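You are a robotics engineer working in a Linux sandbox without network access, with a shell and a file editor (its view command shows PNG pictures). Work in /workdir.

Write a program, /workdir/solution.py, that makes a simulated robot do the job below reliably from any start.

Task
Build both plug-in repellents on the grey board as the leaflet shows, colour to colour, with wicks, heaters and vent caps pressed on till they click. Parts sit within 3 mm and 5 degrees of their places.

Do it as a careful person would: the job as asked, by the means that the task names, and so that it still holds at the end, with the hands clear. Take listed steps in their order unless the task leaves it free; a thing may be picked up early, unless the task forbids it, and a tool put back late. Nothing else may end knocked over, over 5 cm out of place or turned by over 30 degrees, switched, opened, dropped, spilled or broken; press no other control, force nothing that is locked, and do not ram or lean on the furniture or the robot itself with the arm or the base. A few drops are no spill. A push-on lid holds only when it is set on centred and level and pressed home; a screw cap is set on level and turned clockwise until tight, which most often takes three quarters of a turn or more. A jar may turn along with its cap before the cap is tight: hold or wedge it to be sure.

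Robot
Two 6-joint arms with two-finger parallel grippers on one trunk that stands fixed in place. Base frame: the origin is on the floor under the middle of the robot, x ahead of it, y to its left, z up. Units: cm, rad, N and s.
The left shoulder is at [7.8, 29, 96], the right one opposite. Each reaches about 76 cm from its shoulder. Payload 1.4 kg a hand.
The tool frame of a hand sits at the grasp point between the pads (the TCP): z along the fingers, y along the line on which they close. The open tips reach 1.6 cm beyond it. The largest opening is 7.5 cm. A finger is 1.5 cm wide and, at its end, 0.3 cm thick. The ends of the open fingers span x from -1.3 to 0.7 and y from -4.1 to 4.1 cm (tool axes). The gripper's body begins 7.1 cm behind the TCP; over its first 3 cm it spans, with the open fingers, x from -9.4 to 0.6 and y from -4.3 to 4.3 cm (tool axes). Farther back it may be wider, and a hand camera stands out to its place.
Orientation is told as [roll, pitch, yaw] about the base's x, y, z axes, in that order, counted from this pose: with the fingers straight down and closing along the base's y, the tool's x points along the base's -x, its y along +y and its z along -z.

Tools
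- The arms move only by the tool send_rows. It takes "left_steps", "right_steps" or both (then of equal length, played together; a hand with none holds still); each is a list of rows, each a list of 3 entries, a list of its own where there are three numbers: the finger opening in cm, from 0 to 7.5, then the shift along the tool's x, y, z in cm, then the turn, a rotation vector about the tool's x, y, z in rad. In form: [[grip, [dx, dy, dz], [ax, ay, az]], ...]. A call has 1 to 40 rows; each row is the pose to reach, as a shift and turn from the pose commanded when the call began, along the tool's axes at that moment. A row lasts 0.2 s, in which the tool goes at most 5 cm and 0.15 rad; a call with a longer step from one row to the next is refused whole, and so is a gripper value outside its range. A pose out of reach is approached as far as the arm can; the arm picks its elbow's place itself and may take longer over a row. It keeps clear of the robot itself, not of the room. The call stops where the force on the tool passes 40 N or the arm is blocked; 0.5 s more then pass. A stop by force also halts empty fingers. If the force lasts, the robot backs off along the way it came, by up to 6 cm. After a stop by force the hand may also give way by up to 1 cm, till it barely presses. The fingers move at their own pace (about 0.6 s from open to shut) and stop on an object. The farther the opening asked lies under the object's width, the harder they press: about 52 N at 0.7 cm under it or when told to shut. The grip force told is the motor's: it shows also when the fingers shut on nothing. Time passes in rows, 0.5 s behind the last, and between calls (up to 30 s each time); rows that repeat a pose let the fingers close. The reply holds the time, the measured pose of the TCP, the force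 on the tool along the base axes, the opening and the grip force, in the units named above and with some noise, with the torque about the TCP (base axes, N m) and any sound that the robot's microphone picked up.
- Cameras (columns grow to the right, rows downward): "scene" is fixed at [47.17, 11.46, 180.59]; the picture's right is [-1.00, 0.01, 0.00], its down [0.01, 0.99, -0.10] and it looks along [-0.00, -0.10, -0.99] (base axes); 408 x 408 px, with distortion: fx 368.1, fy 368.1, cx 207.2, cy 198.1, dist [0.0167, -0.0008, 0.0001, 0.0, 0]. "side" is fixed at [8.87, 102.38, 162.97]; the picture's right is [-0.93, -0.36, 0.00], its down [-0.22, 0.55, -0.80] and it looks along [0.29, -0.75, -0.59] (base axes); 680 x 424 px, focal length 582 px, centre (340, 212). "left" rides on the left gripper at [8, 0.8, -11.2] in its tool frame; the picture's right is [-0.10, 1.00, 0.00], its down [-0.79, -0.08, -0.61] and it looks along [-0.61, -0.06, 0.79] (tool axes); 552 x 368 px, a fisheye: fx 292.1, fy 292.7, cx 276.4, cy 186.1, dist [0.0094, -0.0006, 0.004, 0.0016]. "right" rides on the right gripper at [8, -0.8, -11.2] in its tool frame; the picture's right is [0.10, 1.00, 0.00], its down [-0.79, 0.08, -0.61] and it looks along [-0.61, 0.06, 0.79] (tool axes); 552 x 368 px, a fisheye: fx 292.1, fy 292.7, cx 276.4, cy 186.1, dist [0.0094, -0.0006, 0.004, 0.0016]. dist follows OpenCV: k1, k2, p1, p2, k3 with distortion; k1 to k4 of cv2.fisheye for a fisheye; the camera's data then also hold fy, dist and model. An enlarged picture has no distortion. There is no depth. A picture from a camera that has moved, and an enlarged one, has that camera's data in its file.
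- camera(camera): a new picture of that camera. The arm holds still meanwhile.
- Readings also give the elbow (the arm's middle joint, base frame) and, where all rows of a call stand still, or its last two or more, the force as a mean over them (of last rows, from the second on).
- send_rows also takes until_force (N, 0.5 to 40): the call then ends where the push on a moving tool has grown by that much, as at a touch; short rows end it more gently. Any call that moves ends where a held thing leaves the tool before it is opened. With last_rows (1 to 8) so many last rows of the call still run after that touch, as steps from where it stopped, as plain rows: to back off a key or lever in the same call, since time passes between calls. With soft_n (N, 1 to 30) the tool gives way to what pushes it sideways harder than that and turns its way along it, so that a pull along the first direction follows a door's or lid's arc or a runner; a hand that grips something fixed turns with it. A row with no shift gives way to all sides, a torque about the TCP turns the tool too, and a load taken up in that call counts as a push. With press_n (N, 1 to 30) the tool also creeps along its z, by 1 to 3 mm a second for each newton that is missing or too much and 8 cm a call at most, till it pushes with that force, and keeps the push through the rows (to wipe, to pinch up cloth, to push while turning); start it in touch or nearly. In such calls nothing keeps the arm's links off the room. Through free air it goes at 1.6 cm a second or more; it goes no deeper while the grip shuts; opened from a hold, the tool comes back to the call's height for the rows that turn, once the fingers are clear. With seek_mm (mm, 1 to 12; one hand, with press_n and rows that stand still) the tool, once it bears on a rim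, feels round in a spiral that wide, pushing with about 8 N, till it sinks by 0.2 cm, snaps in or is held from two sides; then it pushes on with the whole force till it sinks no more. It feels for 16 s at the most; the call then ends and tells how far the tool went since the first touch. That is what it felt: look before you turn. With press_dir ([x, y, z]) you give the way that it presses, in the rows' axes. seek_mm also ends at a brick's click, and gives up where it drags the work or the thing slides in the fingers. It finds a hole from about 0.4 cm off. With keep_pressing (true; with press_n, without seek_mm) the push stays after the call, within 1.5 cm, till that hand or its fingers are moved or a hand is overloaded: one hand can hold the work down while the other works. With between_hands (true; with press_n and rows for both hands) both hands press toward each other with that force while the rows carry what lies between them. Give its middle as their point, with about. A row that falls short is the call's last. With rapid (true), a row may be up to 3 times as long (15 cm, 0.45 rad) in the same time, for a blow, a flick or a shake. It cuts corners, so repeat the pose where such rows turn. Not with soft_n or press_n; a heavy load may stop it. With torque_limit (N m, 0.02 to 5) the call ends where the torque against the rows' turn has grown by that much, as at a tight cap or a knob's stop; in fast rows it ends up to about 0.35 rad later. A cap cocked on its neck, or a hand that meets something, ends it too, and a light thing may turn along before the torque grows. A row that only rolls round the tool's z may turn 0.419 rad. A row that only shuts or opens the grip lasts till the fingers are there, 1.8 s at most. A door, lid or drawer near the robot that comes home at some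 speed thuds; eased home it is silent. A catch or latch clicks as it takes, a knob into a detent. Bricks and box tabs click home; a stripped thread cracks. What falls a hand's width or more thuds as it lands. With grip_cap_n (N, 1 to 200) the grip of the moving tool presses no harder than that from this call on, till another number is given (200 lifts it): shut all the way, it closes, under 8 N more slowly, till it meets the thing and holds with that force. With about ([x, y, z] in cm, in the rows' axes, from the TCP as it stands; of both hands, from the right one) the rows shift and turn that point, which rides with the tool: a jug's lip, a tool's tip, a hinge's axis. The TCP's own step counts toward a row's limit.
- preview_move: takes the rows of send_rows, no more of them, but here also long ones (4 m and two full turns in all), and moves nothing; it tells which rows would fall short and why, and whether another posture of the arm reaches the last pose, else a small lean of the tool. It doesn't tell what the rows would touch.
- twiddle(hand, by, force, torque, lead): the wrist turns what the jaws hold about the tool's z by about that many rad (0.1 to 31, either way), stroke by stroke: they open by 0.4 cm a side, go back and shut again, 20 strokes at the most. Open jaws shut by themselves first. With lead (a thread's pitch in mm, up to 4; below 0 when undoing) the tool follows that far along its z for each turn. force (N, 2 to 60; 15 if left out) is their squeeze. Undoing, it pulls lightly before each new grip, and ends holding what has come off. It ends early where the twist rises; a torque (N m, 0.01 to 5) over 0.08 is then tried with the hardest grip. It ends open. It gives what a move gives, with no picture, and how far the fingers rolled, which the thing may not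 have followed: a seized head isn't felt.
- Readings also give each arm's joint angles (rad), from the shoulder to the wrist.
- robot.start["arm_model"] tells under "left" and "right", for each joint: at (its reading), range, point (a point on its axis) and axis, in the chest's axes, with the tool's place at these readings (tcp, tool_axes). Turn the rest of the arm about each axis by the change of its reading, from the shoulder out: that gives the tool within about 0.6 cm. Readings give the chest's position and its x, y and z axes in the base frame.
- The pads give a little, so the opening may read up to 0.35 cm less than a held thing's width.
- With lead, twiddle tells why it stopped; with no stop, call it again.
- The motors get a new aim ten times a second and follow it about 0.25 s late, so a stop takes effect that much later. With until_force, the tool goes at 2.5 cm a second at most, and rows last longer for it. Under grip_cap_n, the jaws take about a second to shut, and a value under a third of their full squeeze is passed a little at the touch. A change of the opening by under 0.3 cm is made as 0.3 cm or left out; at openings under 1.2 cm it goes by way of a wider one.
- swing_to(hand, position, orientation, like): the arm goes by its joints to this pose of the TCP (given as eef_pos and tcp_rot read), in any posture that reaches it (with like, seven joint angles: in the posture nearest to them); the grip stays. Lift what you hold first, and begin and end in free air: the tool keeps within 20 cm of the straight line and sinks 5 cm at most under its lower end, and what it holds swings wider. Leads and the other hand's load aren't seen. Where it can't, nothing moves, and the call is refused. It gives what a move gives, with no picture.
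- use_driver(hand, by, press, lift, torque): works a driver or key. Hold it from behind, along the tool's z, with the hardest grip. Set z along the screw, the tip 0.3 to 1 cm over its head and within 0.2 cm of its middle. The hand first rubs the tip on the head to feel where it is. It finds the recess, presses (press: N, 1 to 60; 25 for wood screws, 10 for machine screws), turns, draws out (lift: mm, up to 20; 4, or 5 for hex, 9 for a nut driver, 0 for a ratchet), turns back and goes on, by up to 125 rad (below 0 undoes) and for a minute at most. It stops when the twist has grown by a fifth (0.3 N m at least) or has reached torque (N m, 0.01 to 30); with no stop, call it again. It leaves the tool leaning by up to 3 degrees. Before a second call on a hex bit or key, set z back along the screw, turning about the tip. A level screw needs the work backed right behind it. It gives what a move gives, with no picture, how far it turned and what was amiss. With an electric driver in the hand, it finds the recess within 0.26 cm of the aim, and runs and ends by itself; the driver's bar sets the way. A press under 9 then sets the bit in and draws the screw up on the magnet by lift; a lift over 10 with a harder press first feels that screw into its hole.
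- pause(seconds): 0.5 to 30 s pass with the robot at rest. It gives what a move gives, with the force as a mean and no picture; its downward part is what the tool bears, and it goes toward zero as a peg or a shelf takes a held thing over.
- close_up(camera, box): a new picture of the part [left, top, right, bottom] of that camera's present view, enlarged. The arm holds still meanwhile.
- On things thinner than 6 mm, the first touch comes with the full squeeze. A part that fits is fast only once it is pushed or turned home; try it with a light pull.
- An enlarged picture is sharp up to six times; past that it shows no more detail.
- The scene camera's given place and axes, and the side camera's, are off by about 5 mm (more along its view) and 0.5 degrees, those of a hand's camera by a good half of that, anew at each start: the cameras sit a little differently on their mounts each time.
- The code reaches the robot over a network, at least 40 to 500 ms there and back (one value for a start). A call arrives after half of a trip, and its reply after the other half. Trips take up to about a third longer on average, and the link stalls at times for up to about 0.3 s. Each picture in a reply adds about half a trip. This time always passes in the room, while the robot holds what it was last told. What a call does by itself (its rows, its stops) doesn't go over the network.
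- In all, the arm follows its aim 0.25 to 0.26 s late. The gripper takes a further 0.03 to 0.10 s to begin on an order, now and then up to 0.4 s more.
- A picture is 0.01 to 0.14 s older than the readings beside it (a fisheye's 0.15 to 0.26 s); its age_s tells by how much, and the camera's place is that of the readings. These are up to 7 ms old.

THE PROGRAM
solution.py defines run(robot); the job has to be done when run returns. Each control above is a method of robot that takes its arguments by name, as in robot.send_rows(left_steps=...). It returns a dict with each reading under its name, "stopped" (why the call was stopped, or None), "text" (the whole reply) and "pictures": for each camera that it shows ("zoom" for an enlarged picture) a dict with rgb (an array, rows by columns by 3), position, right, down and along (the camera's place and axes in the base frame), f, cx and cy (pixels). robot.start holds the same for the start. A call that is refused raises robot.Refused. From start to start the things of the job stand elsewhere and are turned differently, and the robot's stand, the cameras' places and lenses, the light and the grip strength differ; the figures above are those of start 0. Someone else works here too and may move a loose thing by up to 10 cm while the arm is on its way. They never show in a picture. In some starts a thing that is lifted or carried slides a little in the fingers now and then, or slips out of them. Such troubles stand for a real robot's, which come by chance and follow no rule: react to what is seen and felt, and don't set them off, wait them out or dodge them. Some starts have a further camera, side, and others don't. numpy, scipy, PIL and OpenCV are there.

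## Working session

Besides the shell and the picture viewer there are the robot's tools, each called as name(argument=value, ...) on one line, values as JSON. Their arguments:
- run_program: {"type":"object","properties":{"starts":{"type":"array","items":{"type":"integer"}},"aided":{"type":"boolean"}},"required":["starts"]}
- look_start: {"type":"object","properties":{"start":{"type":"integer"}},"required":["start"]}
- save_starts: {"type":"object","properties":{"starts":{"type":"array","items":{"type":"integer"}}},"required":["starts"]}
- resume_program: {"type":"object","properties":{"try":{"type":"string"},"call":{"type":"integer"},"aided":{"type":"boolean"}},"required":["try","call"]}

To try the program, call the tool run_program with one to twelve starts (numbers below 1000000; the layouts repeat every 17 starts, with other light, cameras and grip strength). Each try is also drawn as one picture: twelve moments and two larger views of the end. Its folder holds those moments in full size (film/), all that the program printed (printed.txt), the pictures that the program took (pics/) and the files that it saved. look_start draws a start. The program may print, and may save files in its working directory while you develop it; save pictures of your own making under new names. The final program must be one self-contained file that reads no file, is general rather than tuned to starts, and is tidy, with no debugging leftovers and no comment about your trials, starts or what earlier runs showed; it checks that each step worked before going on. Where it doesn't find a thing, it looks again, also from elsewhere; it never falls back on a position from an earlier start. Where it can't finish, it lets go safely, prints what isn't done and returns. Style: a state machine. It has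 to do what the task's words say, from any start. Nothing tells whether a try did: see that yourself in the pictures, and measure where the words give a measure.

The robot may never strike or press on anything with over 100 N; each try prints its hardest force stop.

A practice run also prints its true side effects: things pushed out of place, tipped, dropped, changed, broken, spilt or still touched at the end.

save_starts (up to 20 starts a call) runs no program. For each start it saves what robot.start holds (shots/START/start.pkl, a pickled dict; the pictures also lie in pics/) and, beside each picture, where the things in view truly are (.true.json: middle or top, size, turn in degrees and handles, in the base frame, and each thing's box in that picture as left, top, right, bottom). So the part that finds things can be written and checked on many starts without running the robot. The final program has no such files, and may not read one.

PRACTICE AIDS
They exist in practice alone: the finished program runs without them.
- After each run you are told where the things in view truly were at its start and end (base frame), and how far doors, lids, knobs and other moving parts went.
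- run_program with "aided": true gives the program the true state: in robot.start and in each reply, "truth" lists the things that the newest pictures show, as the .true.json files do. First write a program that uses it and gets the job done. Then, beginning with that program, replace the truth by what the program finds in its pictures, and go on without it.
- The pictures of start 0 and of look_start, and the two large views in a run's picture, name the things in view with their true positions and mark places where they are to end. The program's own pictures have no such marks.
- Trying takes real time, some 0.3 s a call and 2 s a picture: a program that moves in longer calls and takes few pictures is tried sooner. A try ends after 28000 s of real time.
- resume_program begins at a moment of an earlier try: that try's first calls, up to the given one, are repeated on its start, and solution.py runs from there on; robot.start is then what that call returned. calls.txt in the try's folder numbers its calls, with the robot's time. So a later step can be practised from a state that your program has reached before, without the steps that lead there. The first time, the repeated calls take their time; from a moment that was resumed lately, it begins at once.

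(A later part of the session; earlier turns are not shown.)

```bash
cd /workdir && cat src/c_view.py src/d_parts.py
```

```text
# ---------------------------------------------------------------- fitting shapes to pictures

TABLE_Z = 74.0


class View:
    """An undistorted picture with the camera's pose (x right, y down, z along the view)."""

    def __init__(self, picture, camera=None):
        axes = np.array([picture["right"], picture["down"], picture["along"]], float).T
        self.camera = pose(picture["position"], Rotation.from_matrix(axes).as_matrix()) if camera is None else camera
        self.f = float(picture["f"])
        self.centre = np.array([picture["cx"], picture["cy"]], float) - 0.5
        self.rgb = np.asarray(picture["rgb"], np.float32)
        self.size = np.array(self.rgb.shape[1::-1])
        self.blurred = {}

    def smooth(self, sigma):
        sigma = round(sigma, 1)
        if sigma not in self.blurred:
            self.blurred[sigma] = cv2.GaussianBlur(self.rgb, (0, 0), sigma)
        return self.blurred[sigma]

    def project(self, points):
        local = apply(inv(self.camera), points)
        return local[..., :2] / np.maximum(local[..., 2:], 0.1) * self.f + self.centre

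    def rays(self, pixels):
        flat = (np.asarray(pixels, float) - self.centre) / self.f
        return unit(np.concatenate([flat, np.ones_like(flat[..., :1])], -1)) @ self.camera[:3, :3].T

    def on_level(self, pixels, height):
        rays = self.rays(pixels)
        return self.camera[:3, 3] + rays * (height - self.camera[2, 3]) / np.minimum(rays[..., 2:], -1e-3)

    def inside(self, pixels, margin=2):
        return ((pixels >= margin) & (pixels <= self.size - 1 - margin)).all(-1)

    def cast(self, bodies, pixels):
        """What a list of (shape, pose) shows at these pixels: depth, paint, normal."""
        eye, rays = self.camera[:3, 3], self.rays(pixels)
        depth, paint = np.full(len(rays), np.inf), np.full(len(rays), PAINT["table"])
        normal = np.tile(Z, (len(rays), 1))
        for shape, frame in bodies:
            d, p, n = shape.cast(apply(inv(frame), eye), rays @ frame[:3, :3])
            hit = d < depth
            depth[hit], paint[hit], normal[hit] = d[hit], p[hit], n[hit] @ frame[:3, :3].T
        return depth, paint, normal


def sample(image, pixels):
    pixels = pixels.astype(np.float32)
    return cv2.remap(image, pixels[..., 0], pixels[..., 1], cv2.INTER_LINEAR, borderMode=cv2.BORDER_REPLICATE)


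class Edges:
    """The visible edge samples of a posed shape, with the change of colour to expect across each."""

    def __init__(self, view, shape, frame, others=(), gap=1.2):
        eye = view.camera[:3, 3]
        rows = shape.outline(apply(inv(frame), eye))
        points = apply(frame, rows[:, :3])
        pixels = view.project(points)
        index = np.flatnonzero((rows[:, 6] > 0) & view.inside(pixels, 3))
        points, pixels = points[index], pixels[index]
        across = unit(view.project(points + 0.01 * rows[index, 3:6] @ frame[:3, :3].T) - pixels)[:, ::-1] * [1, -1]
        sides = np.r_[pixels - gap * across, pixels + gap * across]
        depth, paint, normal = view.cast([(shape, frame), *others], sides)
        depth, paint, normal = depth.reshape(2, -1), paint.reshape(2, -1), normal.reshape(2, -1, 3)
        distance = np.linalg.norm(points - eye, axis=1)
        slack = 0.12 + np.sqrt(5 * gap * distance / view.f)
        free = view.cast([(shape, frame), *others], pixels)[0] > distance - 0.08
        seen = free & (np.abs(depth.min(0) - distance) < slack)
        step = (paint[0] != paint[1]) | ((normal[0] * normal[1]).sum(1) < 0.8)
        shade = 0.22 * np.clip(normal[..., 2] - 1, -2.0, 0)
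        change = TONES[paint[1]] - TONES[paint[0]] + (shade[1] - shade[0])[:, None]
        keep = seen & step
        self.index, self.local = index[keep], rows[index[keep], :3]
        self.pixels, self.across, self.change = pixels[keep], across[keep], change[keep]
        self.plain = (paint[0] == paint[1])[keep]
        self.vague = (paint == PAINT["unknown"]).any(0)[keep]
        self.trust = rows[index[keep], 6] * np.where(self.plain, 0.6, 1.0)

    def __len__(self):
        return len(self.index)

    def agreement(self, change):
        """How well (0..1) changes of log colour, one row of them per sample, fit the expected ones."""
        light, wanted = change.mean(-1), self.change.mean(-1)[:, None]
        hue, wanted_hue = change - light[..., None], (self.change - wanted)[:, None]
        size = np.linalg.norm(wanted_hue, axis=-1)
        along = (hue * wanted_hue).sum(-1) / np.maximum(size, 1e-6) ** 2
        stray = np.linalg.norm(hue - np.clip(along, 0, 1.4)[..., None] * wanted_hue, axis=-1)
        by_hue = np.clip(along / 0.5, -1, 1) * np.minimum(size / 0.2, 1)
        signed = np.clip(light * np.sign(wanted) / np.maximum(0.45 * np.abs(wanted), 0.1), -1, 1)
        sure = np.clip(np.abs(wanted) / 0.5, 0, 1)
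        by_light = sure * signed + (1 - sure) * np.minimum(np.abs(light) / 0.15, 0.8)
        share = np.minimum(size / 0.3, 0.85)
        fit = np.clip(share * by_hue + (1 - share) * by_light, 0, 1)
        fit /= 1 + (stray / (0.12 + 0.15 * self.plain[:, None] + 0.3 * size + 0.15 * np.abs(light))) ** 4
        return np.where(self.vague[:, None], np.minimum(np.linalg.norm(change, axis=-1) / 0.4, 0.6), fit)


def slide(view, shape, frame, others, reach, grain):
    """Slides the outline over the picture by up to reach (cm); gives the best score and pose.

    grain (cm) is the step of the search, and about as much as the outline may be wrong in shape."""
    edges = Edges(view, shape, frame, others)
    if len(edges) < 12:
        return 0.0, frame
    middle = apply(frame, edges.local.mean(0))
    scale = view.f / apply(inv(view.camera), middle)[2]
    step = max(grain * scale, 1.0)
    count = int(np.ceil(reach * scale / step))
    shifts = step * np.stack(np.meshgrid(*[np.arange(-count, count + 1)] * 2), -1).reshape(-1, 2)
    shifts = shifts[np.linalg.norm(shifts, axis=1) <= (count + 0.5) * step]
    image = np.log(view.smooth(0.5 * step) + 8.0)
    spots, side = edges.pixels[:, None] + shifts, step * edges.across[:, None]
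    fit = edges.agreement(sample(image, spots + side) - sample(image, spots - side)) * view.inside(spots)
    scores = edges.trust @ fit / edges.trust.sum()
    best = (scores - 0.04 * (shifts ** 2).sum(1) / (reach * scale) ** 2).argmax()
    before, after = view.rays(view.project(middle) + [[0, 0], shifts[best]])
    swing = pose(view.camera[:3, 3]) @ spin(np.cross(before, after)) @ pose(-view.camera[:3, 3])
    return scores[best], swing @ frame


def find_edges(view, edges, reach):
    """For each sample, the offset (px) across the edge to the likeliest picture edge, and its likelihood."""
    step = max(reach / 10.0, 0.5)
    half = max(int(round(1.6 / step)), 1)
    offsets = step * np.arange(-int(reach / step) - half - 1, int(reach / step) + half + 2)
    along = edges.across[:, None, ::-1] * [1, -1]
    spots = edges.pixels[:, None] + offsets[:, None] * edges.across[:, None]
    image = view.smooth(max(0.7, 0.6 * step))
    profile = sum(sample(image, spots + k * along) for k in (-1.5, 0, 1.5)) / 3
    slope = np.linalg.norm(profile[:, 2:] - profile[:, :-2], axis=-1)
    slope = slope[:, half - 1:slope.shape[1] - half + 1]
    logs = np.log(profile + 8.0)
    fit = edges.agreement(logs[:, 2 * half:] - logs[:, :-2 * half])[:, 1:-1]
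    left, middle, right = slope[:, :-2], slope[:, 1:-1], slope[:, 2:]
    offsets = offsets[half + 1:-half - 1]
    fit = fit * ((middle >= left) & (middle > right)) * view.inside(spots[:, half + 1:-half - 1])
    rows = np.arange(len(fit))
    best = (fit * middle ** 0.3 * np.exp(-0.7 * (offsets / reach) ** 2)).argmax(1)
    left, middle, right = left[rows, best], middle[rows, best], right[rows, best]
    fine = 0.5 * (left - right) / np.minimum(left - 2 * middle + right, -1e-6)
    return offsets[best] + step * np.clip(fine, -1, 1), fit[rows, best]


def nudged(frame, twist, pivot):
    return pose(pivot + twist[:3]) @ spin(twist[3:]) @ pose(-pivot) @ frame


def springs(shifts, turns, axes=np.eye(3)):
    """The stiffness that ties a fit to its prior pose, from the standard deviations along and about these axes."""
    both = np.kron(np.eye(2), axes)
    return both / np.r_[np.broadcast_to(shifts, 3), np.broadcast_to(turns, 3)] ** 2 @ both.T


def refine(view, shape, frame, others, prior, stiffness, reaches):
    """Fits the pose to the picture's edges. Gives the share of the outline that fits, and the pose."""
    share = 0.0
    for reach in reaches:
        edges = Edges(view, shape, frame, others)
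        if len(edges) < 12:
            return 0.0, frame
        middle = edges.local.mean(0)
        scale = view.f / apply(inv(view.camera) @ frame, middle)[2]
        reach = max(reach * scale, 2.0)
        offsets, fit = find_edges(view, edges, reach)
        targets = edges.pixels + offsets[:, None] * edges.across
        noise = max(0.12 * reach, 0.5)
        for width in (4.0, 2.5, 1.5, 1.5):
            points, pivot = apply(frame, edges.local), apply(frame, middle)
            local = apply(inv(view.camera), points)
            slope = np.c_[edges.across, -(edges.across * local[:, :2]).sum(1) / local[:, 2]] * view.f / local[:, 2:]
            slope = slope @ view.camera[:3, :3].T
            jacobian = np.c_[slope, np.cross(points - pivot, slope)]
            error = ((targets - view.project(points)) * edges.across).sum(1)
            weight = edges.trust * fit / (1 + (error / (width * noise)) ** 2) ** 2 / (3 * noise) ** 2
            back = np.r_[apply(prior, middle) - pivot, turn_of(prior @ inv(frame))]
            twist = np.linalg.solve(jacobian.T * weight @ jacobian + stiffness,
                                    jacobian.T @ (weight * error) + stiffness @ back)
            frame = nudged(frame, twist, pivot)
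        share = float(edges.trust @ (np.minimum(fit / 0.6, 1) * (np.abs(error) < 1.2 + 0.012 * scale)) / edges.trust.sum())
    return share, frame


# ---------------------------------------------------------------- the hand and the things of the job

TIP, TIP_FRONT, TIP_BACK = 1.6, 0.55, -0.64
FINGER = np.array([[TIP, TIP_BACK, 0.0, 0.28], [-1.03, -2.8, 0.04, 0.76], [-5.4, -6.94, 0.3, 2.55]])
SIDES = {"orange": -5.5, "blue": 5.5}
RING_Y, SOCKET, PLATE_TOP, STRIP_TOP, BLOCK_TOP = -1.95, 5.2, 1.2, 6.4, 4.7


def fingers_shape(gap):
    shape = Shape()
    for side in (-1, 1):
        tip, knee, root = ([(x, side * (gap / 2 + y), z) for x in (TIP_FRONT, back) for y in (inner, outer)]
                           for z, back, inner, outer in FINGER)
        shape.block(tip + knee, "black").block(knee + root, "black")
        shape.line(tip[0], tip[1], 1, 4).line(tip[0], tip[2], 1, 6)
        for corner in (1, 2):
            shape.line(tip[corner], knee[corner], 1, 12).line(knee[corner], root[corner], 1, 12)
    return shape.block(CORNERS * [10.25, 13, 3] + [-9.6, -6.5, -9.3], "black")


@functools.lru_cache(None)
def hand_cloud(gap):
    """Points on the fingers, the gripper's body, its motor and its camera, in the tool frame."""
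    points = []
    for z in (1.6, 1.0, 0.3, -0.4, -1.03, -2.0, -3.0, -4.2, -5.4):
        back, inner, outer = (np.interp(-z, -FINGER[:, 0], column) for column in FINGER.T[1:])
        points += [(x, side * (gap / 2 + y), z) for side in (-1, 1) for y in (inner, outer)
                   for x in np.linspace(back, TIP_FRONT, 3 if z > -1.5 else 4)]
    half = max(4.3, gap / 2 + 2.75)
    points += [(x, y, z) for z in (-6.4, -9.6) for x in np.linspace(-10, 0.65, 5) for y in np.linspace(-half, half, 5)]
    points += [(-4.4 + 3.1 * math.cos(a), 3.1 * math.sin(a), z) for z in (-12, -14.5, -17, -19.5) for a in range(6)]
    points += [(x, 0, -12.5) for x in (0.5, 2.5, 4.5, 6.5)] + list(CORNERS * [2.6, 4, 2.6] + [7.6, -2, -13.7])
    return np.array(points + [(10.2, 0, -11.1), (8.9, 0, -11.1)])


Grip = collections.namedtuple("Grip", "tool width gap cost")


def grip(point, depth, axes, width, cost=0.0, spare=1.8):
    """The grip that has this point between the pads, depth beyond the TCP."""
    return Grip(pose(point, axes) @ pose((0.1 * (TIP - depth), 0, -depth)), width, min(width + spare, 7.5), cost)


def top_grip(lowest, axes, width, cost):
    """The grip on a stub, with the finger ends coming no lower than a point on its axis."""
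    tool = pose(lowest, axes) @ pose((0, 0, -TIP))
    ends = apply(tool, [(TIP_FRONT, 0, TIP), (TIP_BACK, 0, TIP), (-1.2, 0, 0.9)])
    middle = apply(tool, (-0.1, 0, TIP - 0.3))
    return Grip(shifted(tool, np.r_[lowest[:2] - middle[:2], lowest[2] - ends[:, 2].min()]), width, width + 1.8, cost)


class Kind:
    """A sort of thing: its looks, the room it takes, how it rests on the table and how it is held.

    Solids are rows (is round, low corner, high corner)."""

    def __init__(self, name, paints, shape, solids, rests=(np.eye(4),), grips=(), turned=False, middle=None):
        self.name, self.paints, self.shape = name, paints, shape
        self.solids, self.rests, self.turned = solids, rests, turned
        points = []
        for is_round, low, high in solids:
            angle = np.arange(8) * np.pi / 4
            rim = np.c_[np.cos(angle), np.sin(angle)]
            rim = rim if is_round else np.round(rim)
            points += [np.add(low, np.subtract(high, low) * [*(0.5 + 0.5 * xy), z]) for xy in rim for z in (0, 0.5, 1)]
        self.cloud = np.array(points)
        self.middle = np.array(middle) if middle else (self.cloud.min(0) + self.cloud.max(0)) / 2
        self.radius = np.linalg.norm(self.cloud - self.middle, axis=1).max()
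        self.grips = [row for row in grips if self.distance(apply(row.tool, hand_cloud(row.width + 0.4))).min() > 0.12]

    def distance(self, points):
        """Signed distance of points in the thing's frame from its solids."""
        nearest = np.full(len(points), np.inf)
        for is_round, low, high in self.solids:
            half, offset = np.subtract(high, low) / 2, points - np.add(high, low) / 2
            out = np.abs(offset) - half
            if is_round:
                out = np.c_[np.hypot(offset[:, 0], offset[:, 1]) - half[0], out[:, 2]]
            nearest = np.minimum(nearest, np.linalg.norm(np.maximum(out, 0), axis=1) + np.minimum(out.max(1), 0))
        return nearest


def cylinder(radius, low, high, x=0.0, y=0.0):
    return True, (x - radius, y - radius, low), (x + radius, y + radius, high)


def lying(radius, middle):
    return pose(Z * radius) @ spin(Y * np.pi / 2) @ pose(-Z * middle)


PITCHES = np.radians(np.arange(-176.25, 180, 7.5))
TILTS = np.radians(np.arange(-45, 68, 7.5))


def board_kind():
    shape = Shape().box((-11, -6.25, 0), (11, 6.25, PLATE_TOP), "plate", 0.3, (24, 14, 1))
    shape.box((-10, 0.86, PLATE_TOP), (10, 5.645, STRIP_TOP), "white", 1.0, (30, 8, 8))
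    solids = [(False, (-11, -6.25, 0), (11, 6.25, PLATE_TOP)), (False, (-10, 0.85, 0), (10, 5.65, STRIP_TOP))]
    top = STRIP_TOP + 0.005
    for colour, x in SIDES.items():
        shape.lathe([(2.35, PLATE_TOP, colour, 0.6), (2.35, 2.5, colour, 1), (1.9, 2.5, colour, 1),
                     (1.9, PLATE_TOP, colour, 0.4)], (x, RING_Y))
        shape.lathe([(2.005, top, colour, 0.7), (1.845, top, colour, 0.7)], (x, RING_Y + SOCKET))
        for side in (-0.95, 0.95):
            shape.lathe([(0.26, top, "hole", 0.3), (0, top, "hole", 0)], (x + side, RING_Y + SOCKET))
        solids.append(cylinder(2.35, 0, 2.5, x, RING_Y))
    return Kind("board", ("white", "plate"), shape, solids)


def block_kind():
    low, high = (-3, -8.5, 0), (3, 8.5, BLOCK_TOP)
    return Kind("block", ("wood",), Shape().box(low, high, "wood", 1, (8, 20, 6)), [(False, low, high)])


def leaflet_kind():
    """The frame lies in the sheet: x along its foot, z up its slope, y into the stand behind it."""
    shape = Shape().block(CORNERS * [42, 0.2, 30.6] - [21, 0, 0], "white")
    corners = [(-21, 0, 0), (21, 0, 0), (21, 0, 30.6), (-21, 0, 30.6)]
    for start, end in zip(corners, corners[1:] + corners[:1]):
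        shape.line(start, end, 1, 30)
    shape.box((5.7, -0.01, 2.6), (19.4, 0.1, 7.2), "ink", 0).box((-7, -0.01, 4.3), (2, 0.1, 10), "ink", 0)
    return Kind("leaflet", ("white", "orange", "blue"), shape, [(False, (-21, 0, 0), (21, 14, 30.6))], [spin(-X * np.pi / 6)], middle=(0, 0, 15.3))


def bottle_kind():
    shape = Shape().lathe([(0, 0, "amber", 0), (1.57, 0, "amber", 0.3), (1.75, 0.18, "amber", 1), (1.755, 1.57, "amber", 0),
                           (1.768, 1.59, "white", 1), (1.768, 3.41, "amber", 1), (1.75, 3.43, "amber", 0),
                           (1.75, 3.8, "amber", 0), (1.68, 4.04, "amber", 0), (1.06, 4.6, "unknown", 0.3),
                           (0.768, 4.6, "amber", 0.4), (0.768, 5.4, "unknown", 0.6), (0.505, 5.4, "amber", 0.6),
                           (0.505, 4.0, "amber", 0), (0, 4.0, "amber", 0)])
    grips = [grip(Z * 3.1, 0.3, hand_axes(0, pitch), 3.5) for pitch in PITCHES]
    grips += [top_grip(Z * 4.6, hand_axes(0, tilt), 1.55, 2.0) for tilt in TILTS]
    return Kind("bottle", ("amber",), shape, [cylinder(1.77, 0, 4.2), cylinder(0.8, 0, 5.4)],
                [np.eye(4), lying(1.77, 2.7)], grips, True)


def wick_kind():
    shape = Shape().lathe([(0, 0, "black", 0), (0.25, 0, "black", 1), (0.35, 0.25, "black", 0), (0.35, 4.9, "hole", 0),
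                           (0.88, 4.9, "grey", 0), (0.88, 4.0, "white", 0.5), (1.15, 4.0, "white", 1),
                           (1.15, 5.22, "white", 0.7), (1.07, 5.3, "white", 0.7), (0.35, 5.3, "black", 1),
                           (0.35, 6.85, "black", 0), (0.25, 7.1, "black", 1), (0, 7.1, "black", 0)])
    grips = [grip(Z * 4.65, 0.98, hand_axes(0, pitch), 2.3) for pitch in PITCHES]
    grips += [grip(Z * z, 0.75, hand_axes(0, pitch), 0.7, 2.0, 1.0) for pitch in PITCHES[::2] for z in (0.9, 6.45)]
    for side, axes in itertools.product((-1, 1), (np.eye(3), turn(Z * np.radians(5)))):
        grips.append(grip(axes @ (0.55, 0, 4.65), TIP, axes @ turn(side * X * np.pi / 2) @ turn(-Y * np.pi / 2), 1.3, 1.0))
    return Kind("wick", ("white", "black"), shape, [cylinder(0.35, 0, 7.1), cylinder(1.15, 4.0, 5.3)], [lying(1.15, 3.55)], grips, True)


def cap_kind(colour):
    shape = Shape().lathe([(1.6, 0, colour, 1), (2.1, 0, colour, 1), (2.1, 1.7, colour, 1), (0.59, 1.7, colour, 1),
                           (0.59, 1.0, colour, 1), (1.6, 1.0, colour, 0.5), (1.6, 0, colour, 0)])
    grips = [grip(Z * (0.85 + 0.42 * np.sign(math.cos(pitch))), 0.85, hand_axes(0, pitch), 4.2) for pitch in PITCHES]
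    return Kind("cap", (colour,), shape, [cylinder(2.1, 0, 1.7)],
                [np.eye(4), lying(2.1, 0.85), pose(Z * 1.7) @ spin(X * np.pi)], grips, True)


def heater_kind(colour):
    shape = Shape().lathe([(1.3, 0, "white", 1), (2.5, 0, "white", 1), (2.51, 0.4, colour, 1), (2.51, 2.6, "white", 1),
                           (2.5, 3.0, "white", 1), (1.5, 3.0, "grey", 1), (1.5, 3.8, "grey", 1), (0.635, 3.8, "grey", 1),
                           (0.635, 2.0, "hole", 0), (1.3, 2.0, "hole", 0), (1.3, 0, "hole", 0)])
    shape.box((-1.75, 1.7, 0.08), (1.75, 6.85, 2.46), colour, 0.6, (10, 14, 7))
    for side in (-0.95, 0.95):
        shape.lathe([(0, -1.8, "steel", 0), (0.2, -1.8, "steel", 0.3), (0.2, 0, "steel", 0)], (side, SOCKET))
    solids = [cylinder(2.5, 0, 3.0), cylinder(1.5, 0, 3.8), (False, (-1.8, 0, 0), (1.8, 6.9, 2.5)),
              (False, (-1.15, 5.0, -1.8), (1.15, 5.4, 0))]
    grips = []
    for along in (-np.pi / 2, np.pi / 2):
        grips += [grip((0, y, 1.55), 0.6, hand_axes(along, pitch), 3.6, cost)
                  for pitch in PITCHES for y, cost in ((4.5, 0.0), (5.5, 0.3))]
        grips += [grip(Z * 1.75, 0.4, hand_axes(along + swing, tilt), 5.0, 1.0 + swing ** 2)
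                  for tilt in TILTS for swing in np.radians(np.arange(-36, 37, 12))]
    grips += [top_grip(Z * 3.17, hand_axes(heading, tilt), 3.0, 2.5)
              for tilt in TILTS for heading in np.radians(np.arange(0, 360, 12))]
    rests = [spin(X * 0.233) @ pose((0, 2.5, 0))]
    return Kind("heater", (colour,), shape, solids, [pose((0, -4.5, 0)) @ rest for rest in rests], grips)


BOARD, BLOCK, LEAFLET, BOTTLE, WICK = board_kind(), block_kind(), leaflet_kind(), bottle_kind(), wick_kind()
HEATER = {colour: heater_kind(colour) for colour in SIDES}
CAP = {colour: cap_kind(colour) for colour in SIDES}
ROBOT = Kind("robot", (), Shape(), [(False, (-8, -42.5, 81), (17, 42.5, 86)), cylinder(6.5, 0, 175, -1, 0),
                                cylinder(5.5, 86, 100, 6, 30), cylinder(5.5, 86, 100, 6, -30)])
WALL, WALL_BEHIND_LEAFLET = Kind("wall", (), Shape(), [(False, (0, -150, 0), (20, 150, 200))]), 19.5
HEATER_ON_BLOCK, HEATER_WEIGHT = pose((0, 1.0, BLOCK_TOP)), np.array([0, 1.7, 0])
HEATER_PINS = np.array([(x, SOCKET, -0.9) for x in (-1.15, 0, 1.15)])

# Per part: its height over the table when home. Then, over that: where it is clear of everything, where it is just
# short of the first touch, how high it may be let go and how low it is brought in the hand. Last, the point and the
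# finger opening to press it home with.
Seat = collections.namedtuple("Seat", "height clear mouth engaged lowest press_point press_gap")
SEATS = {"bottle": Seat(PLATE_TOP, 6.5, 1.9, 0.65, 0.0, (0, 0, 5.4), 2.8),
         "wick": Seat(1.89, 6.3, 5.2, 2.0, 1.0, (0, 0, 5.3), 0.9),
         "heater": Seat(STRIP_TOP, 4.5, 2.9, 1.2, 0.0, (0, 4.4, 2.5), 1.2),
         "cap": Seat(STRIP_TOP + 3.0, 3.5, 1.3, 0.5, 0.0, (0, 0, 1.7), 2.2)}


class Thing:
    def __init__(self, kind, frame):
        self.kind, self.pose, self.handled, self.doubted = kind, frame, False, False

    @property
    def body(self):
        return self.kind.shape, self.pose

    @property
    def middle(self):
        return apply(self.pose, self.kind.middle)

    @property
    def points(self):
        return apply(self.pose, self.kind.cloud)

    def distance(self, points):
        return self.kind.distance(apply(inv(self.pose), points))
```

```bash
cd /workdir && cat src/e_find.py src/f_plan.py
```

```text
# ---------------------------------------------------------------- finding things by their colours

# Per paint, against the table's colour: log red/green, log blue/green, their spread, and the range of log brightness.
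HUES = {"table": (0.0, 0.0, 0.045, -0.9, 0.5), "white": (0.15, 0.055, 0.055, -0.3, 1.0),
        "plate": (0.08, 0.12, 0.045, -1.3, -0.15), "grey": (0.08, 0.12, 0.06, -1.5, -0.05),
        "black": (0.05, 0.03, 0.15, -4.0, -0.75), "orange": (0.62, -0.47, 0.075, -1.8, 0.3),
        "blue": (-0.27, 0.41, 0.08, -1.8, 0.1), "amber": (0.3, -0.4, 0.06, -1.2, 0.3),
        "wood": (0.33, -0.25, 0.05, -1.1, 0.3), "ink": (0.15, 0.05, 0.4, -4.0, -0.45)}
WORK_AREA = np.array([[17.0, -48.0], [88.0, 64.0]])


def grid(xs, ys):
    return np.stack(np.meshgrid(xs, ys), -1)


def on_table(points):
    return np.concatenate([points, np.full_like(points[..., :1], TABLE_Z, float)], -1)


def is_spinless(kind, frame):
    return kind.turned and abs(frame[2, 2]) > 0.9


def turned_about(frame, point, angle):
    """The pose turned about the vertical through a point of its own."""
    return nudged(frame, np.r_[0, 0, 0, 0, 0, angle], apply(frame, point))


class Paints:
    """How well (0..1) each pixel of a view fits each paint. The green of the table sets the white balance."""

    def __init__(self, view, table=None):
        self.view, self.maps = view, {}
        logs = np.log(view.smooth(0.5) + 8.0)
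        tone = np.stack([logs[..., 0] - logs[..., 1], logs[..., 2] - logs[..., 1], logs.mean(-1)], -1)
        if table is None:
            some = tone[::3, ::3].reshape(-1, 3)
            some, table = some[(some[:, 2] > 3.9) & (some[:, 0] < -0.11)], np.array([-0.21, -0.07, 4.7])
            for width in (0.09, 0.06, 0.04, 0.04):
                near = np.linalg.norm((some - table)[:, :2], axis=1) < width
                table = np.median(some[near], axis=0) if near.sum() > 50 else table
        self.table = table
        tone, neutral = np.float32(tone - table), np.float32(HUES["white"][:2])
        for name, (red, blue, spread, dark, light) in HUES.items():
            wanted, hue = np.float32([red, blue]) - neutral, tone[..., :2] - neutral
            if np.linalg.norm(wanted) > 0.25:
                wanted = np.clip(hue @ wanted / (wanted @ wanted), 0.75, 1.6)[..., None] * wanted
            beyond = np.maximum(np.maximum(dark - tone[..., 2], tone[..., 2] - light), 0)
            misfit = ((hue - wanted) ** 2).sum(-1) / (1.5 * spread) ** 2 + (beyond / 0.2) ** 2
            self.maps[name] = 1 / (1 + misfit ** 2)

    def bare(self, spots, radius):
        """Whether the table shows, and nothing else, within radius of each spot."""
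        offsets = grid(*[np.linspace(-radius, radius, 9)] * 2).reshape(-1, 2)
        pixels = self.view.project(on_table(spots[:, None] + offsets[np.linalg.norm(offsets, axis=1) <= radius]))
        return ((sample(self.maps["table"], pixels) > 0.3) & self.view.inside(pixels)).mean(1) > 0.96

    def table_heading(self, guess):
        """The heading, near the guess, that is square to the table's longest straight edge."""
        spots = grid(np.arange(0, 100, 0.5), np.arange(-60, 70, 0.5))
        pixels = self.view.project(on_table(spots))
        table = cv2.medianBlur(np.uint8(sample(self.maps["table"], pixels) > 0.4), 5)
        edge = spots[(table > cv2.erode(table, None)) & self.view.inside(pixels, 5)]
        return max(guess + np.radians(np.arange(-8, 8, 0.5)),
                   key=lambda angle: (np.bincount(np.int32(edge @ [math.cos(angle), math.sin(angle)] + 200)) ** 3).sum())

    def patch(self, kind, frame, reach, known):
        """The paints on a grid of pixels about a pose. Known things count as table, and hide what they stand over."""
        view, middle = self.view, apply(frame, kind.middle)
        scale = view.f / max(apply(inv(view.camera), middle)[2], 5.0)
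        cell = max(kind.radius / 16, 1 / scale)
        edge = int(reach / cell) + 1
        count = int(kind.radius / cell) + 4 + edge
        pixels = view.project(middle) + cell * scale * grid(*[np.arange(-count, count + 1)] * 2)
        near = [thing.body for thing in known if np.linalg.norm(view.project(thing.middle) - pixels[count, count])
                < 1.5 * scale * (count * cell + thing.kind.radius)]
        depth = view.cast(near, pixels.reshape(-1, 2))[0].reshape(pixels.shape[:2])
        floor = max(min(frame[2, 3], middle[2] - 1.2), TABLE_Z)
        hidden = (view.camera[2, 3] + depth * view.rays(pixels)[..., 2] > floor + 0.4) | ~view.inside(pixels, 0)
        spread = cell * scale / 4 * np.array([[1, 1], [1, -1], [-1, 1], [-1, -1]])
        maps = {PAINT[name]: np.float32(np.where(hidden, 0.1, sum(sample(image, pixels + d) for d in spread) / 4))
                for name, image in self.maps.items()}
        maps[PAINT["table"]][np.isfinite(depth)] = 0.8
        return pixels, maps, edge

    def match(self, kind, frames, reach, known=()):
        """The best score (0..1) and pose for a thing within reach (cm) of any of these poses, which share a place."""
        view, best, kernel = self.view, (0.0, frames[0]), np.ones((3, 3), np.uint8)
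        pixels, maps, edge = self.patch(kind, frames[0], reach, known)
        inner = pixels[edge:-edge, edge:-edge]
        for frame in frames:
            depth, paint, _ = view.cast([(kind.shape, frame)], inner.reshape(-1, 2))
            paint, body = paint.reshape(inner.shape[:2]), np.uint8(np.isfinite(depth)).reshape(inner.shape[:2])
            ring = cv2.dilate(body, kernel, iterations=3) - cv2.dilate(body, kernel)
            masks = {index: np.float32(ring if index == PAINT["table"] else paint == index)
                     for index in set(paint.ravel()) & set(maps)}
            weights = {index: mask.sum() ** 0.5 for index, mask in masks.items() if mask.any()}
            if len(weights) < 2:
                continue
            logs = sum(weight * np.log(0.03 + cv2.matchTemplate(maps[index], masks[index], cv2.TM_CCORR) / weight ** 2)
                       for index, weight in weights.items())
            row, column = np.unravel_index(logs.argmax(), logs.shape)
            score = math.exp(logs[row, column] / sum(weights.values()))
            if score > best[0]:
                middle = apply(frame, kind.middle)
                moved = view.project(middle) + pixels[row, column] - pixels[edge, edge]
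                best = score, shifted(frame, view.on_level(moved, middle[2]) - middle)
            if best[0] < 0.12:
                break
        return best

    def polish(self, kind, frame, reach, known=()):
        """The best match near a pose, which may also turn about the vertical."""
        for step in (0.1, 0.1, 0.035):
            turns = [0] if is_spinless(kind, frame) else [0, -step, step]
            score, frame = self.match(kind, [turned_about(frame, kind.middle, a) for a in turns], reach, known)
        return score, frame

    def search(self, kind, rests, known):
        """Likely poses for a thing of this kind anywhere on the table, as (score, pose), the best first."""
        view, cell, found, picked = self.view, max(5.0, 0.6 * kind.radius), [], []
        span = 2 * int(kind.radius * view.f / (view.camera[2, 3] - TABLE_Z) / 1.5) + 1
        seeds = np.ones(view.size[::-1], bool)
        for name in ("table", *kind.paints):
            seeds &= cv2.dilate(cv2.blur(self.maps[name], (2, 2)), np.ones((span, span), np.uint8)) > 0.55
        pixels = np.argwhere(seeds & (self.maps[kind.paints[0]] > 0.6))[:, ::-1].astype(float)
        pixels = pixels[::len(pixels) // 6000 + 1]
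        pixels = pixels[~np.isfinite(view.cast([thing.body for thing in known], pixels)[0])]
        spots = view.on_level(pixels, TABLE_Z + apply(rests[0], kind.middle)[2])[:, :2]
        spots = spots[((spots > WORK_AREA[0]) & (spots < WORK_AREA[1])).all(1)]
        for spot in cell * np.unique(np.round(spots / cell), axis=0):
            for rest in rests:
                base = shifted(rest, [*(spot - apply(rest, kind.middle)[:2]), TABLE_Z])
                angles = [0] if is_spinless(kind, rest) else range(-165, -14, 15) if kind is LEAFLET else range(0, 360, 15)
                frames = [turned_about(base, kind.middle, math.radians(angle)) for angle in angles]
                found.append(self.match(kind, frames, 0.75 * cell, known))
        for score, frame in sorted(found, key=lambda row: -row[0])[:10]:
            if all(np.linalg.norm(apply(frame, kind.middle) - apply(other, kind.middle)) > 0.6 * kind.radius
                   for _, other in picked):
                picked.append(self.polish(kind, frame, 0.15 * kind.radius + 0.5, known))
        return [(score, frame) for score, frame in sorted(picked, key=lambda row: -row[0])
                if all(thing.distance(apply(frame, kind.cloud)).min() > -1.2 for thing in known)]


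# ---------------------------------------------------------------- planning grips and ways

HOVER, REGRASP_COST, LEAST_MARGIN = 5.5, 4.0, 0.05
Move = collections.namedtuple("Move", "cost arm grip start goal seated")
Drag = collections.namedtuple("Drag", "cost arm tool shift")


def clearances(things, points, margins):
    """The distance of each point from the table and the things, in multiples of its margin."""
    flat, margins = points.reshape(-1, 3), np.broadcast_to(margins, points.shape[:-1]).ravel()
    distance = flat[:, 2] - TABLE_Z
    for thing in things:
        corners = thing.points
        near = np.flatnonzero(flat[:, 2] < corners[:, 2].max() + 3 * margins)
        beyond = np.abs(flat[near, :2] - (corners.max(0) + corners.min(0))[:2] / 2) - np.ptp(corners, axis=0)[:2] / 2
        near = near[beyond.max(1) < 3 * margins[near] + 0.5]
        distance[near] = np.minimum(distance[near], thing.distance(flat[near]))
    return (distance / margins).reshape(points.shape[:-1])


def hand_room(things, arm, tools, gap, slack=0.0):
    """Room (1 is just enough) about the finger ends, and about the rest of the hand and arm, at each tool pose."""
    cloud = hand_cloud(round(gap, 1))
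    size = np.linalg.norm(cloud * [1, 0, 1], axis=1)
    room = clearances(things, placed(tools, cloud), 0.06 + 0.07 * size + slack)
    links = clearances(things, arm_points(arm.hand, arm.joints(tools)[0]), 5.0 + slack)
    return room[..., size < 3.5].min(-1), np.minimum(room[..., size >= 3.5].min(-1), links.min(-1) ** 3)


def backed(tools, distance):
    """Tool poses drawn back from a grip: upwards, but in the plane of the pads."""
    across = tools[..., :3, 1]
    return shifted(tools, distance * unit(Z - across * across[..., 2:]))


def is_steep(tools):
    return (tools[..., 2, 2] < -0.4) & (np.abs(tools[..., 2, 1]) < 0.72)


def posture_costs(arm, tools, rise, least=LEAST_MARGIN):
    """How awkward each tool pose is for the arm, there and rise above it; infinite where it can't be had.

    Poses like those in which something went wrong count as awkward."""
    q, margin = arm.joints(tools)
    margin = np.minimum(margin, arm.joints(shifted(tools, Z * rise))[1])
    cost = 0.012 / np.maximum(margin, 0.01) ** 2 + 0.5 * q[..., 4] ** 2 + 0.1 * q[..., 5] ** 2
    cost += 6 * tools[..., 2, 1] ** 2 + 2 * (1 + tools[..., 2, 2]) ** 2
    for mishap in arm.mishaps:
        cost += 2 * np.exp(-(((tools - mishap) / [0.45, 0.45, 0.45, 8]) ** 2).sum((-1, -2)))
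    outer = placed(tools, np.array([(10.2, 0, -11.1), (-10, 0, -6.4)]))[..., 2].min(-1)
    return np.where((margin > least) & (outer > TABLE_Z + 0.8), cost, np.inf)


def room_costs(things, arm, tools, gap, rise, least=1.0):
    way = np.stack([backed(tools, part * rise) for part in (0, 0.25, 0.6, 1)], -3)
    ends, rest = (room.min(-1) for room in hand_room(things, arm, way, gap))
    return np.where(np.minimum(ends, rest) >= least, 0.7 * np.exp(1 - ends) + 2 * np.exp(1.5 * (1 - rest)), np.inf)


def is_usable(things, arm, tool, gap):
    """Whether a planned tool pose will still do, now that the hand's camera has seen the place."""
    return np.isfinite(posture_costs(arm, tool, 2.0, 0.004) + room_costs(things, arm, tool, gap, 2.0, 0.45))


def rate_grips(things, arms, kind, frame, grips, rise, checked=True):
    """For a thing at frame: the cost of each grip for each arm, and the spin of the thing that has this cost."""
    level = -math.atan2(frame[2, 0], frame[2, 1]) + np.pi / 2 if abs(frame[2, 2]) < 0.7 else 0.0
    frames = np.array([frame @ spin(Z * (level + angle))
                       for angle in (np.radians(np.arange(0, 360, 10)) if kind.turned else [0.0])])
    tools = frames[:, None] @ np.array([row.tool for row in grips])
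    gaps, steep = np.array([row.gap for row in grips]), is_steep(tools)
    costs = np.full((len(arms), *steep.shape), np.inf)
    for arm, cost in zip(arms, costs):
        cost[steep] = posture_costs(arm, tools[steep], rise)
        for gap in np.unique(gaps) if checked else ():
            chosen = np.isfinite(cost) & (gaps == gap)
            if chosen.any():
                cost[chosen] += room_costs(things, arm, tools[chosen], gap, rise)
    return costs.min(1), frames[costs.argmin(1)]


def plan_move(things, arms, part, seat, rests, held=None, direct=True):
    """The first move on the cheapest way of the part to its seat, with up to two stops at rests for a new grip.

    held is (arm, grip) when the part is in a hand already; without direct, the first move ends at a rest."""
    kind, way = part.kind, SEATS[part.kind.name]
    others = [thing for thing in things if thing is not part]
    grips = kind.grips + ([held[1]] if held else [])
    own = np.array([row.cost for row in grips])
    if held:
        start = np.full((len(arms), len(grips)), np.inf)
        start[arms.index(held[0]), -1] = 0.0
    else:
        start, start_frames = rate_grips(things, arms, kind, part.pose, grips, HOVER)
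    if not np.isfinite(start).any():
        return None
    goal, goal_frames = rate_grips(others, arms, kind, shifted(seat, Z * way.lowest), grips, way.clear - way.lowest)
    goal += [0.0 if way.lowest else 0.8 * math.acos(-row.tool[2, 2]) ** 2 for row in grips]
    tables, checked = np.full((1, *goal.shape), np.inf), {}
    if rests and (not direct or (start + own + goal).min() > 2 * REGRASP_COST):
        tables = np.array([rate_grips(others, arms, kind, rest, grips, HOVER, False)[0] + 0.5 + cost for rest, cost in rests])
    for _ in range(60):
        # carry[n]: the cost from each grip on, with n stops at the most; onward[n]: the same from each rest on.
        carry, onward, ends = [own + goal], [], [goal, goal if direct else goal + np.inf]
        for end in ends:
            onward.append(REGRASP_COST + (tables + carry[-1]).min((1, 2)))
            carry.append(own + np.minimum(end, (tables + onward[-1][:, None, None]).min(0)))
        total = start + carry[-1]
        first = choice = np.unravel_index(total.argmin(), total.shape)
        if not np.isfinite(total[first]):
            return None
        chain = []
        for depth in (1, 0):
            if (own + ends[depth])[choice] <= carry[depth + 1][choice]:
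                break
            chain.append((tables[:, choice[0], choice[1]] + onward[depth]).argmin())
            choice = np.unravel_index((tables[chain[-1]] + carry[depth]).argmin(), total.shape)
        if all(index in checked for index in chain):
            frame = checked[chain[0]][first] if chain else shifted(goal_frames[first], -Z * way.lowest)
            return Move(total[first], arms[first[0]], grips[first[1]], None if held else start_frames[first], frame, not chain)
        for index in set(chain) - set(checked):
            rest, cost = rests[index]
            tables[index], checked[index] = rate_grips(others + [Thing(kind, rest)], arms, kind, rest, grips, HOVER)
            tables[index] += cost
    return None


def way_through(hand, corners, step=1.0):
    """Tool poses along a way through rows of joint angles, step rows of top speed apart and easing at the ends."""
    knots = np.linspace(0, len(corners) - 1, 30 * len(corners) - 29)
    rows = np.stack([np.interp(knots, np.arange(len(corners)), column) for column in np.transpose(corners)], 1)
    tools = forward(hand, rows)
    shifts = np.linalg.norm(np.diff(tools[:, :3, 3], axis=0), axis=1)
    turns = Rotation.from_matrix(tools[1:, :3, :3] @ tools[:-1, :3, :3].transpose(0, 2, 1)).magnitude()
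    length = np.r_[0, np.cumsum(np.max([shifts / 4.2, turns / 0.135, np.abs(np.diff(rows, axis=0)).max(1) / 0.2], 0))]
    count = int(length[-1] / step) + 3
    speed = np.minimum(np.minimum(np.arange(count), np.arange(count)[::-1]) * 0.4 + 0.35, 1)
    marks = np.cumsum(speed) / speed.sum() * length[-1]
    return forward(hand, np.stack([np.interp(marks, length, column) for column in rows.T], 1))


def drawn_back(hand, q, rise, pull):
    """The posture with the wrist higher by rise and nearer by pull, as far as the joints allow."""
    joint = arm_points(hand, q)[2] - BASE[hand]
    reach = math.hypot(*joint[:2]) - SHOULDER
    place = np.array([max(reach - pull, min(reach, 16.0)), joint[2] + rise])
    shoulder, elbow = bend_to(*place * min(1, max(UPPER + FORE - 1.5, math.hypot(reach, joint[2])) / math.hypot(*place)))
    pitch = np.clip(q[1:4].sum() - shoulder - elbow, min(q[3], LOW[3] + 0.12), max(q[3], HIGH[3] - 0.12))
    return np.array([q[0], shoulder, elbow, pitch, *q[4:]])


def plan_way(things, arm, start, end, gap, load=None):
    """The corners of a clear way between two postures. load holds the points of a held part, in the tool frame."""
    ends, best = arm.as_true(forward(arm.hand, np.array([start, end]))), (-np.inf, None)
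    for rise, pull in sorted(itertools.product((0, 3, 6, 10, 15, 22), (0, 5, 12)), key=lambda row: row[0] + 0.7 * row[1]):
        rises = np.maximum(ends[:, 2, 3].min() + rise - ends[:, 2, 3], 0)
        corners = [start, drawn_back(arm.hand, start, rises[0], pull), drawn_back(arm.hand, end, rises[1], pull), end]
        tools = arm.as_true(way_through(arm.hand, corners, 0.4))
        away = np.linalg.norm(tools[:, None, :3, 3] - ends[:, :3, 3], axis=2).min(1)
        slack = np.minimum(0.3 * away, 1.8)[:, None]
        room = np.minimum(*hand_room(things, arm, tools, gap, slack))
        if load is not None:
            room = np.minimum(room, clearances(things, placed(tools, load), 0.3 + slack).min(-1))
        worth = room.min() / np.clip(min(room[0], room[-1]), 0.3, 1)
        if worth > 0.95:
            return corners
        best = max(best, (worth, corners), key=lambda row: row[0])
    return best[1] if best[0] > 0.4 else None


def lowest_tip(axes):
    """The middle of the lowest edge of the finger ends, in the tool frame."""
    return np.array([TIP_FRONT if axes[2, 0] < 0 else TIP_BACK, -0.28 * np.clip(3 * axes[2, 1], -1, 1), TIP])


def tip_pose(point, axes):
    return pose(point, axes) @ pose(-lowest_tip(axes))


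def plan_press(things, arms, part, busy):
    """The arm and tool pose that push most nearly straight down on a part with the finger ends.

    The busy arm is favoured, and so are fingers that close along the lean of a wick."""
    way = SEATS[part.kind.name]
    point, best = apply(part.pose, way.press_point), (np.inf, None, None)
    tools = np.array([tip_pose(point, hand_axes(heading, tilt)) for heading in np.radians(np.arange(0, 360, 10))
                      for tilt in np.radians(np.arange(3, 52, 3))])
    for arm in arms:
        cost = posture_costs(arm, tools, 3.0) + 1000 * (part.kind is WICK) * np.cross(tools[:, :3, 1], part.pose[:3, 2] * [1, 1, 0])[:, 2] ** 2
        chosen = np.flatnonzero(np.isfinite(cost))
        if len(chosen):
            joint = arm_points(arm.hand, arm.joints(tools[chosen])[0])[:, 2] - point
            cost = cost[chosen] + 12 * np.hypot(joint[:, 0], joint[:, 1]) / joint[:, 2] - (2.0 if arm is busy else 0)
            cost += room_costs(things, arm, shifted(tools[chosen], Z * 0.45), way.press_gap + 0.6, 3.0)
            best = min(best, (cost.min(), arm, tools[chosen[cost.argmin()]]), key=lambda row: row[0])
    return best[1:]


def top_of(part):
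    """Where to put a finger on a lying part."""
    heights = part.points[:, 2]
    point = part.kind.cloud[heights > heights.max() - 0.15].mean(0) * ([0, 0, 1] if part.kind.turned else 1)
    return np.r_[apply(part.pose, point)[:2], heights.max()]


def plan_drag(things, arms, part, is_on_table):
    """How to draw a low part, with the shut fingers on top of it, to where it can be gripped."""
    kind, point, best = part.kind, top_of(part), Drag(np.inf, None, None, None)
    others = [thing for thing in things if thing is not part]
    if point[2] > TABLE_Z + 4:
        return None
    rolls = kind.turned and abs(part.pose[2, 2]) < 0.5
    along = math.atan2(part.pose[1, 2], part.pose[0, 2])
    angles = [along, along + np.pi] if rolls else np.radians(np.arange(0, 360, 20))
    for arm in arms:
        bearing = math.atan2(*(point - BASE[arm.hand])[1::-1])
        tools = np.array([tip_pose(point, hand_axes(bearing, tilt) @ turn(Z * roll))
                          for tilt in np.radians(np.arange(5, 72, 2.5)) for roll in np.radians(np.arange(-105, 106, 15))])
        costs = 0.3 * posture_costs(arm, tools, 3.0, 0.008)
        tools, costs = tools[np.isfinite(costs)], costs[np.isfinite(costs)]
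        for angle, length in itertools.product(angles, (5, 8, 11, 14)) if len(tools) else ():
            shift = length * np.array([math.cos(angle), math.sin(angle), 0])
            room = clearances(others, part.points + Z + np.linspace(0, 1, 9)[:, None, None] * shift, 0.9).min(1)
            if not is_on_table(point + shift) or room.min() < min(room[0] - 0.3, 1):
                continue
            end = Thing(kind, shifted(part.pose, shift))
            cost = 0.15 * length + 2 * rate_grips(others + [end], arms, kind, end.pose, kind.grips, HOVER)[0].min()
            if cost < best.cost:
                cost = cost + costs + 0.3 * posture_costs(arm, shifted(tools, shift), 3.0, 0.008)
                cost += np.max([room_costs(others, arm, shifted(tools, part * shift), 0.0, 3.0) for part in (0, 0.5, 1)], 0)
                best = min(best, Drag(cost.min(), arm, tools[cost.argmin()], shift), key=lambda row: row.cost)
    return best if best.arm else None
```

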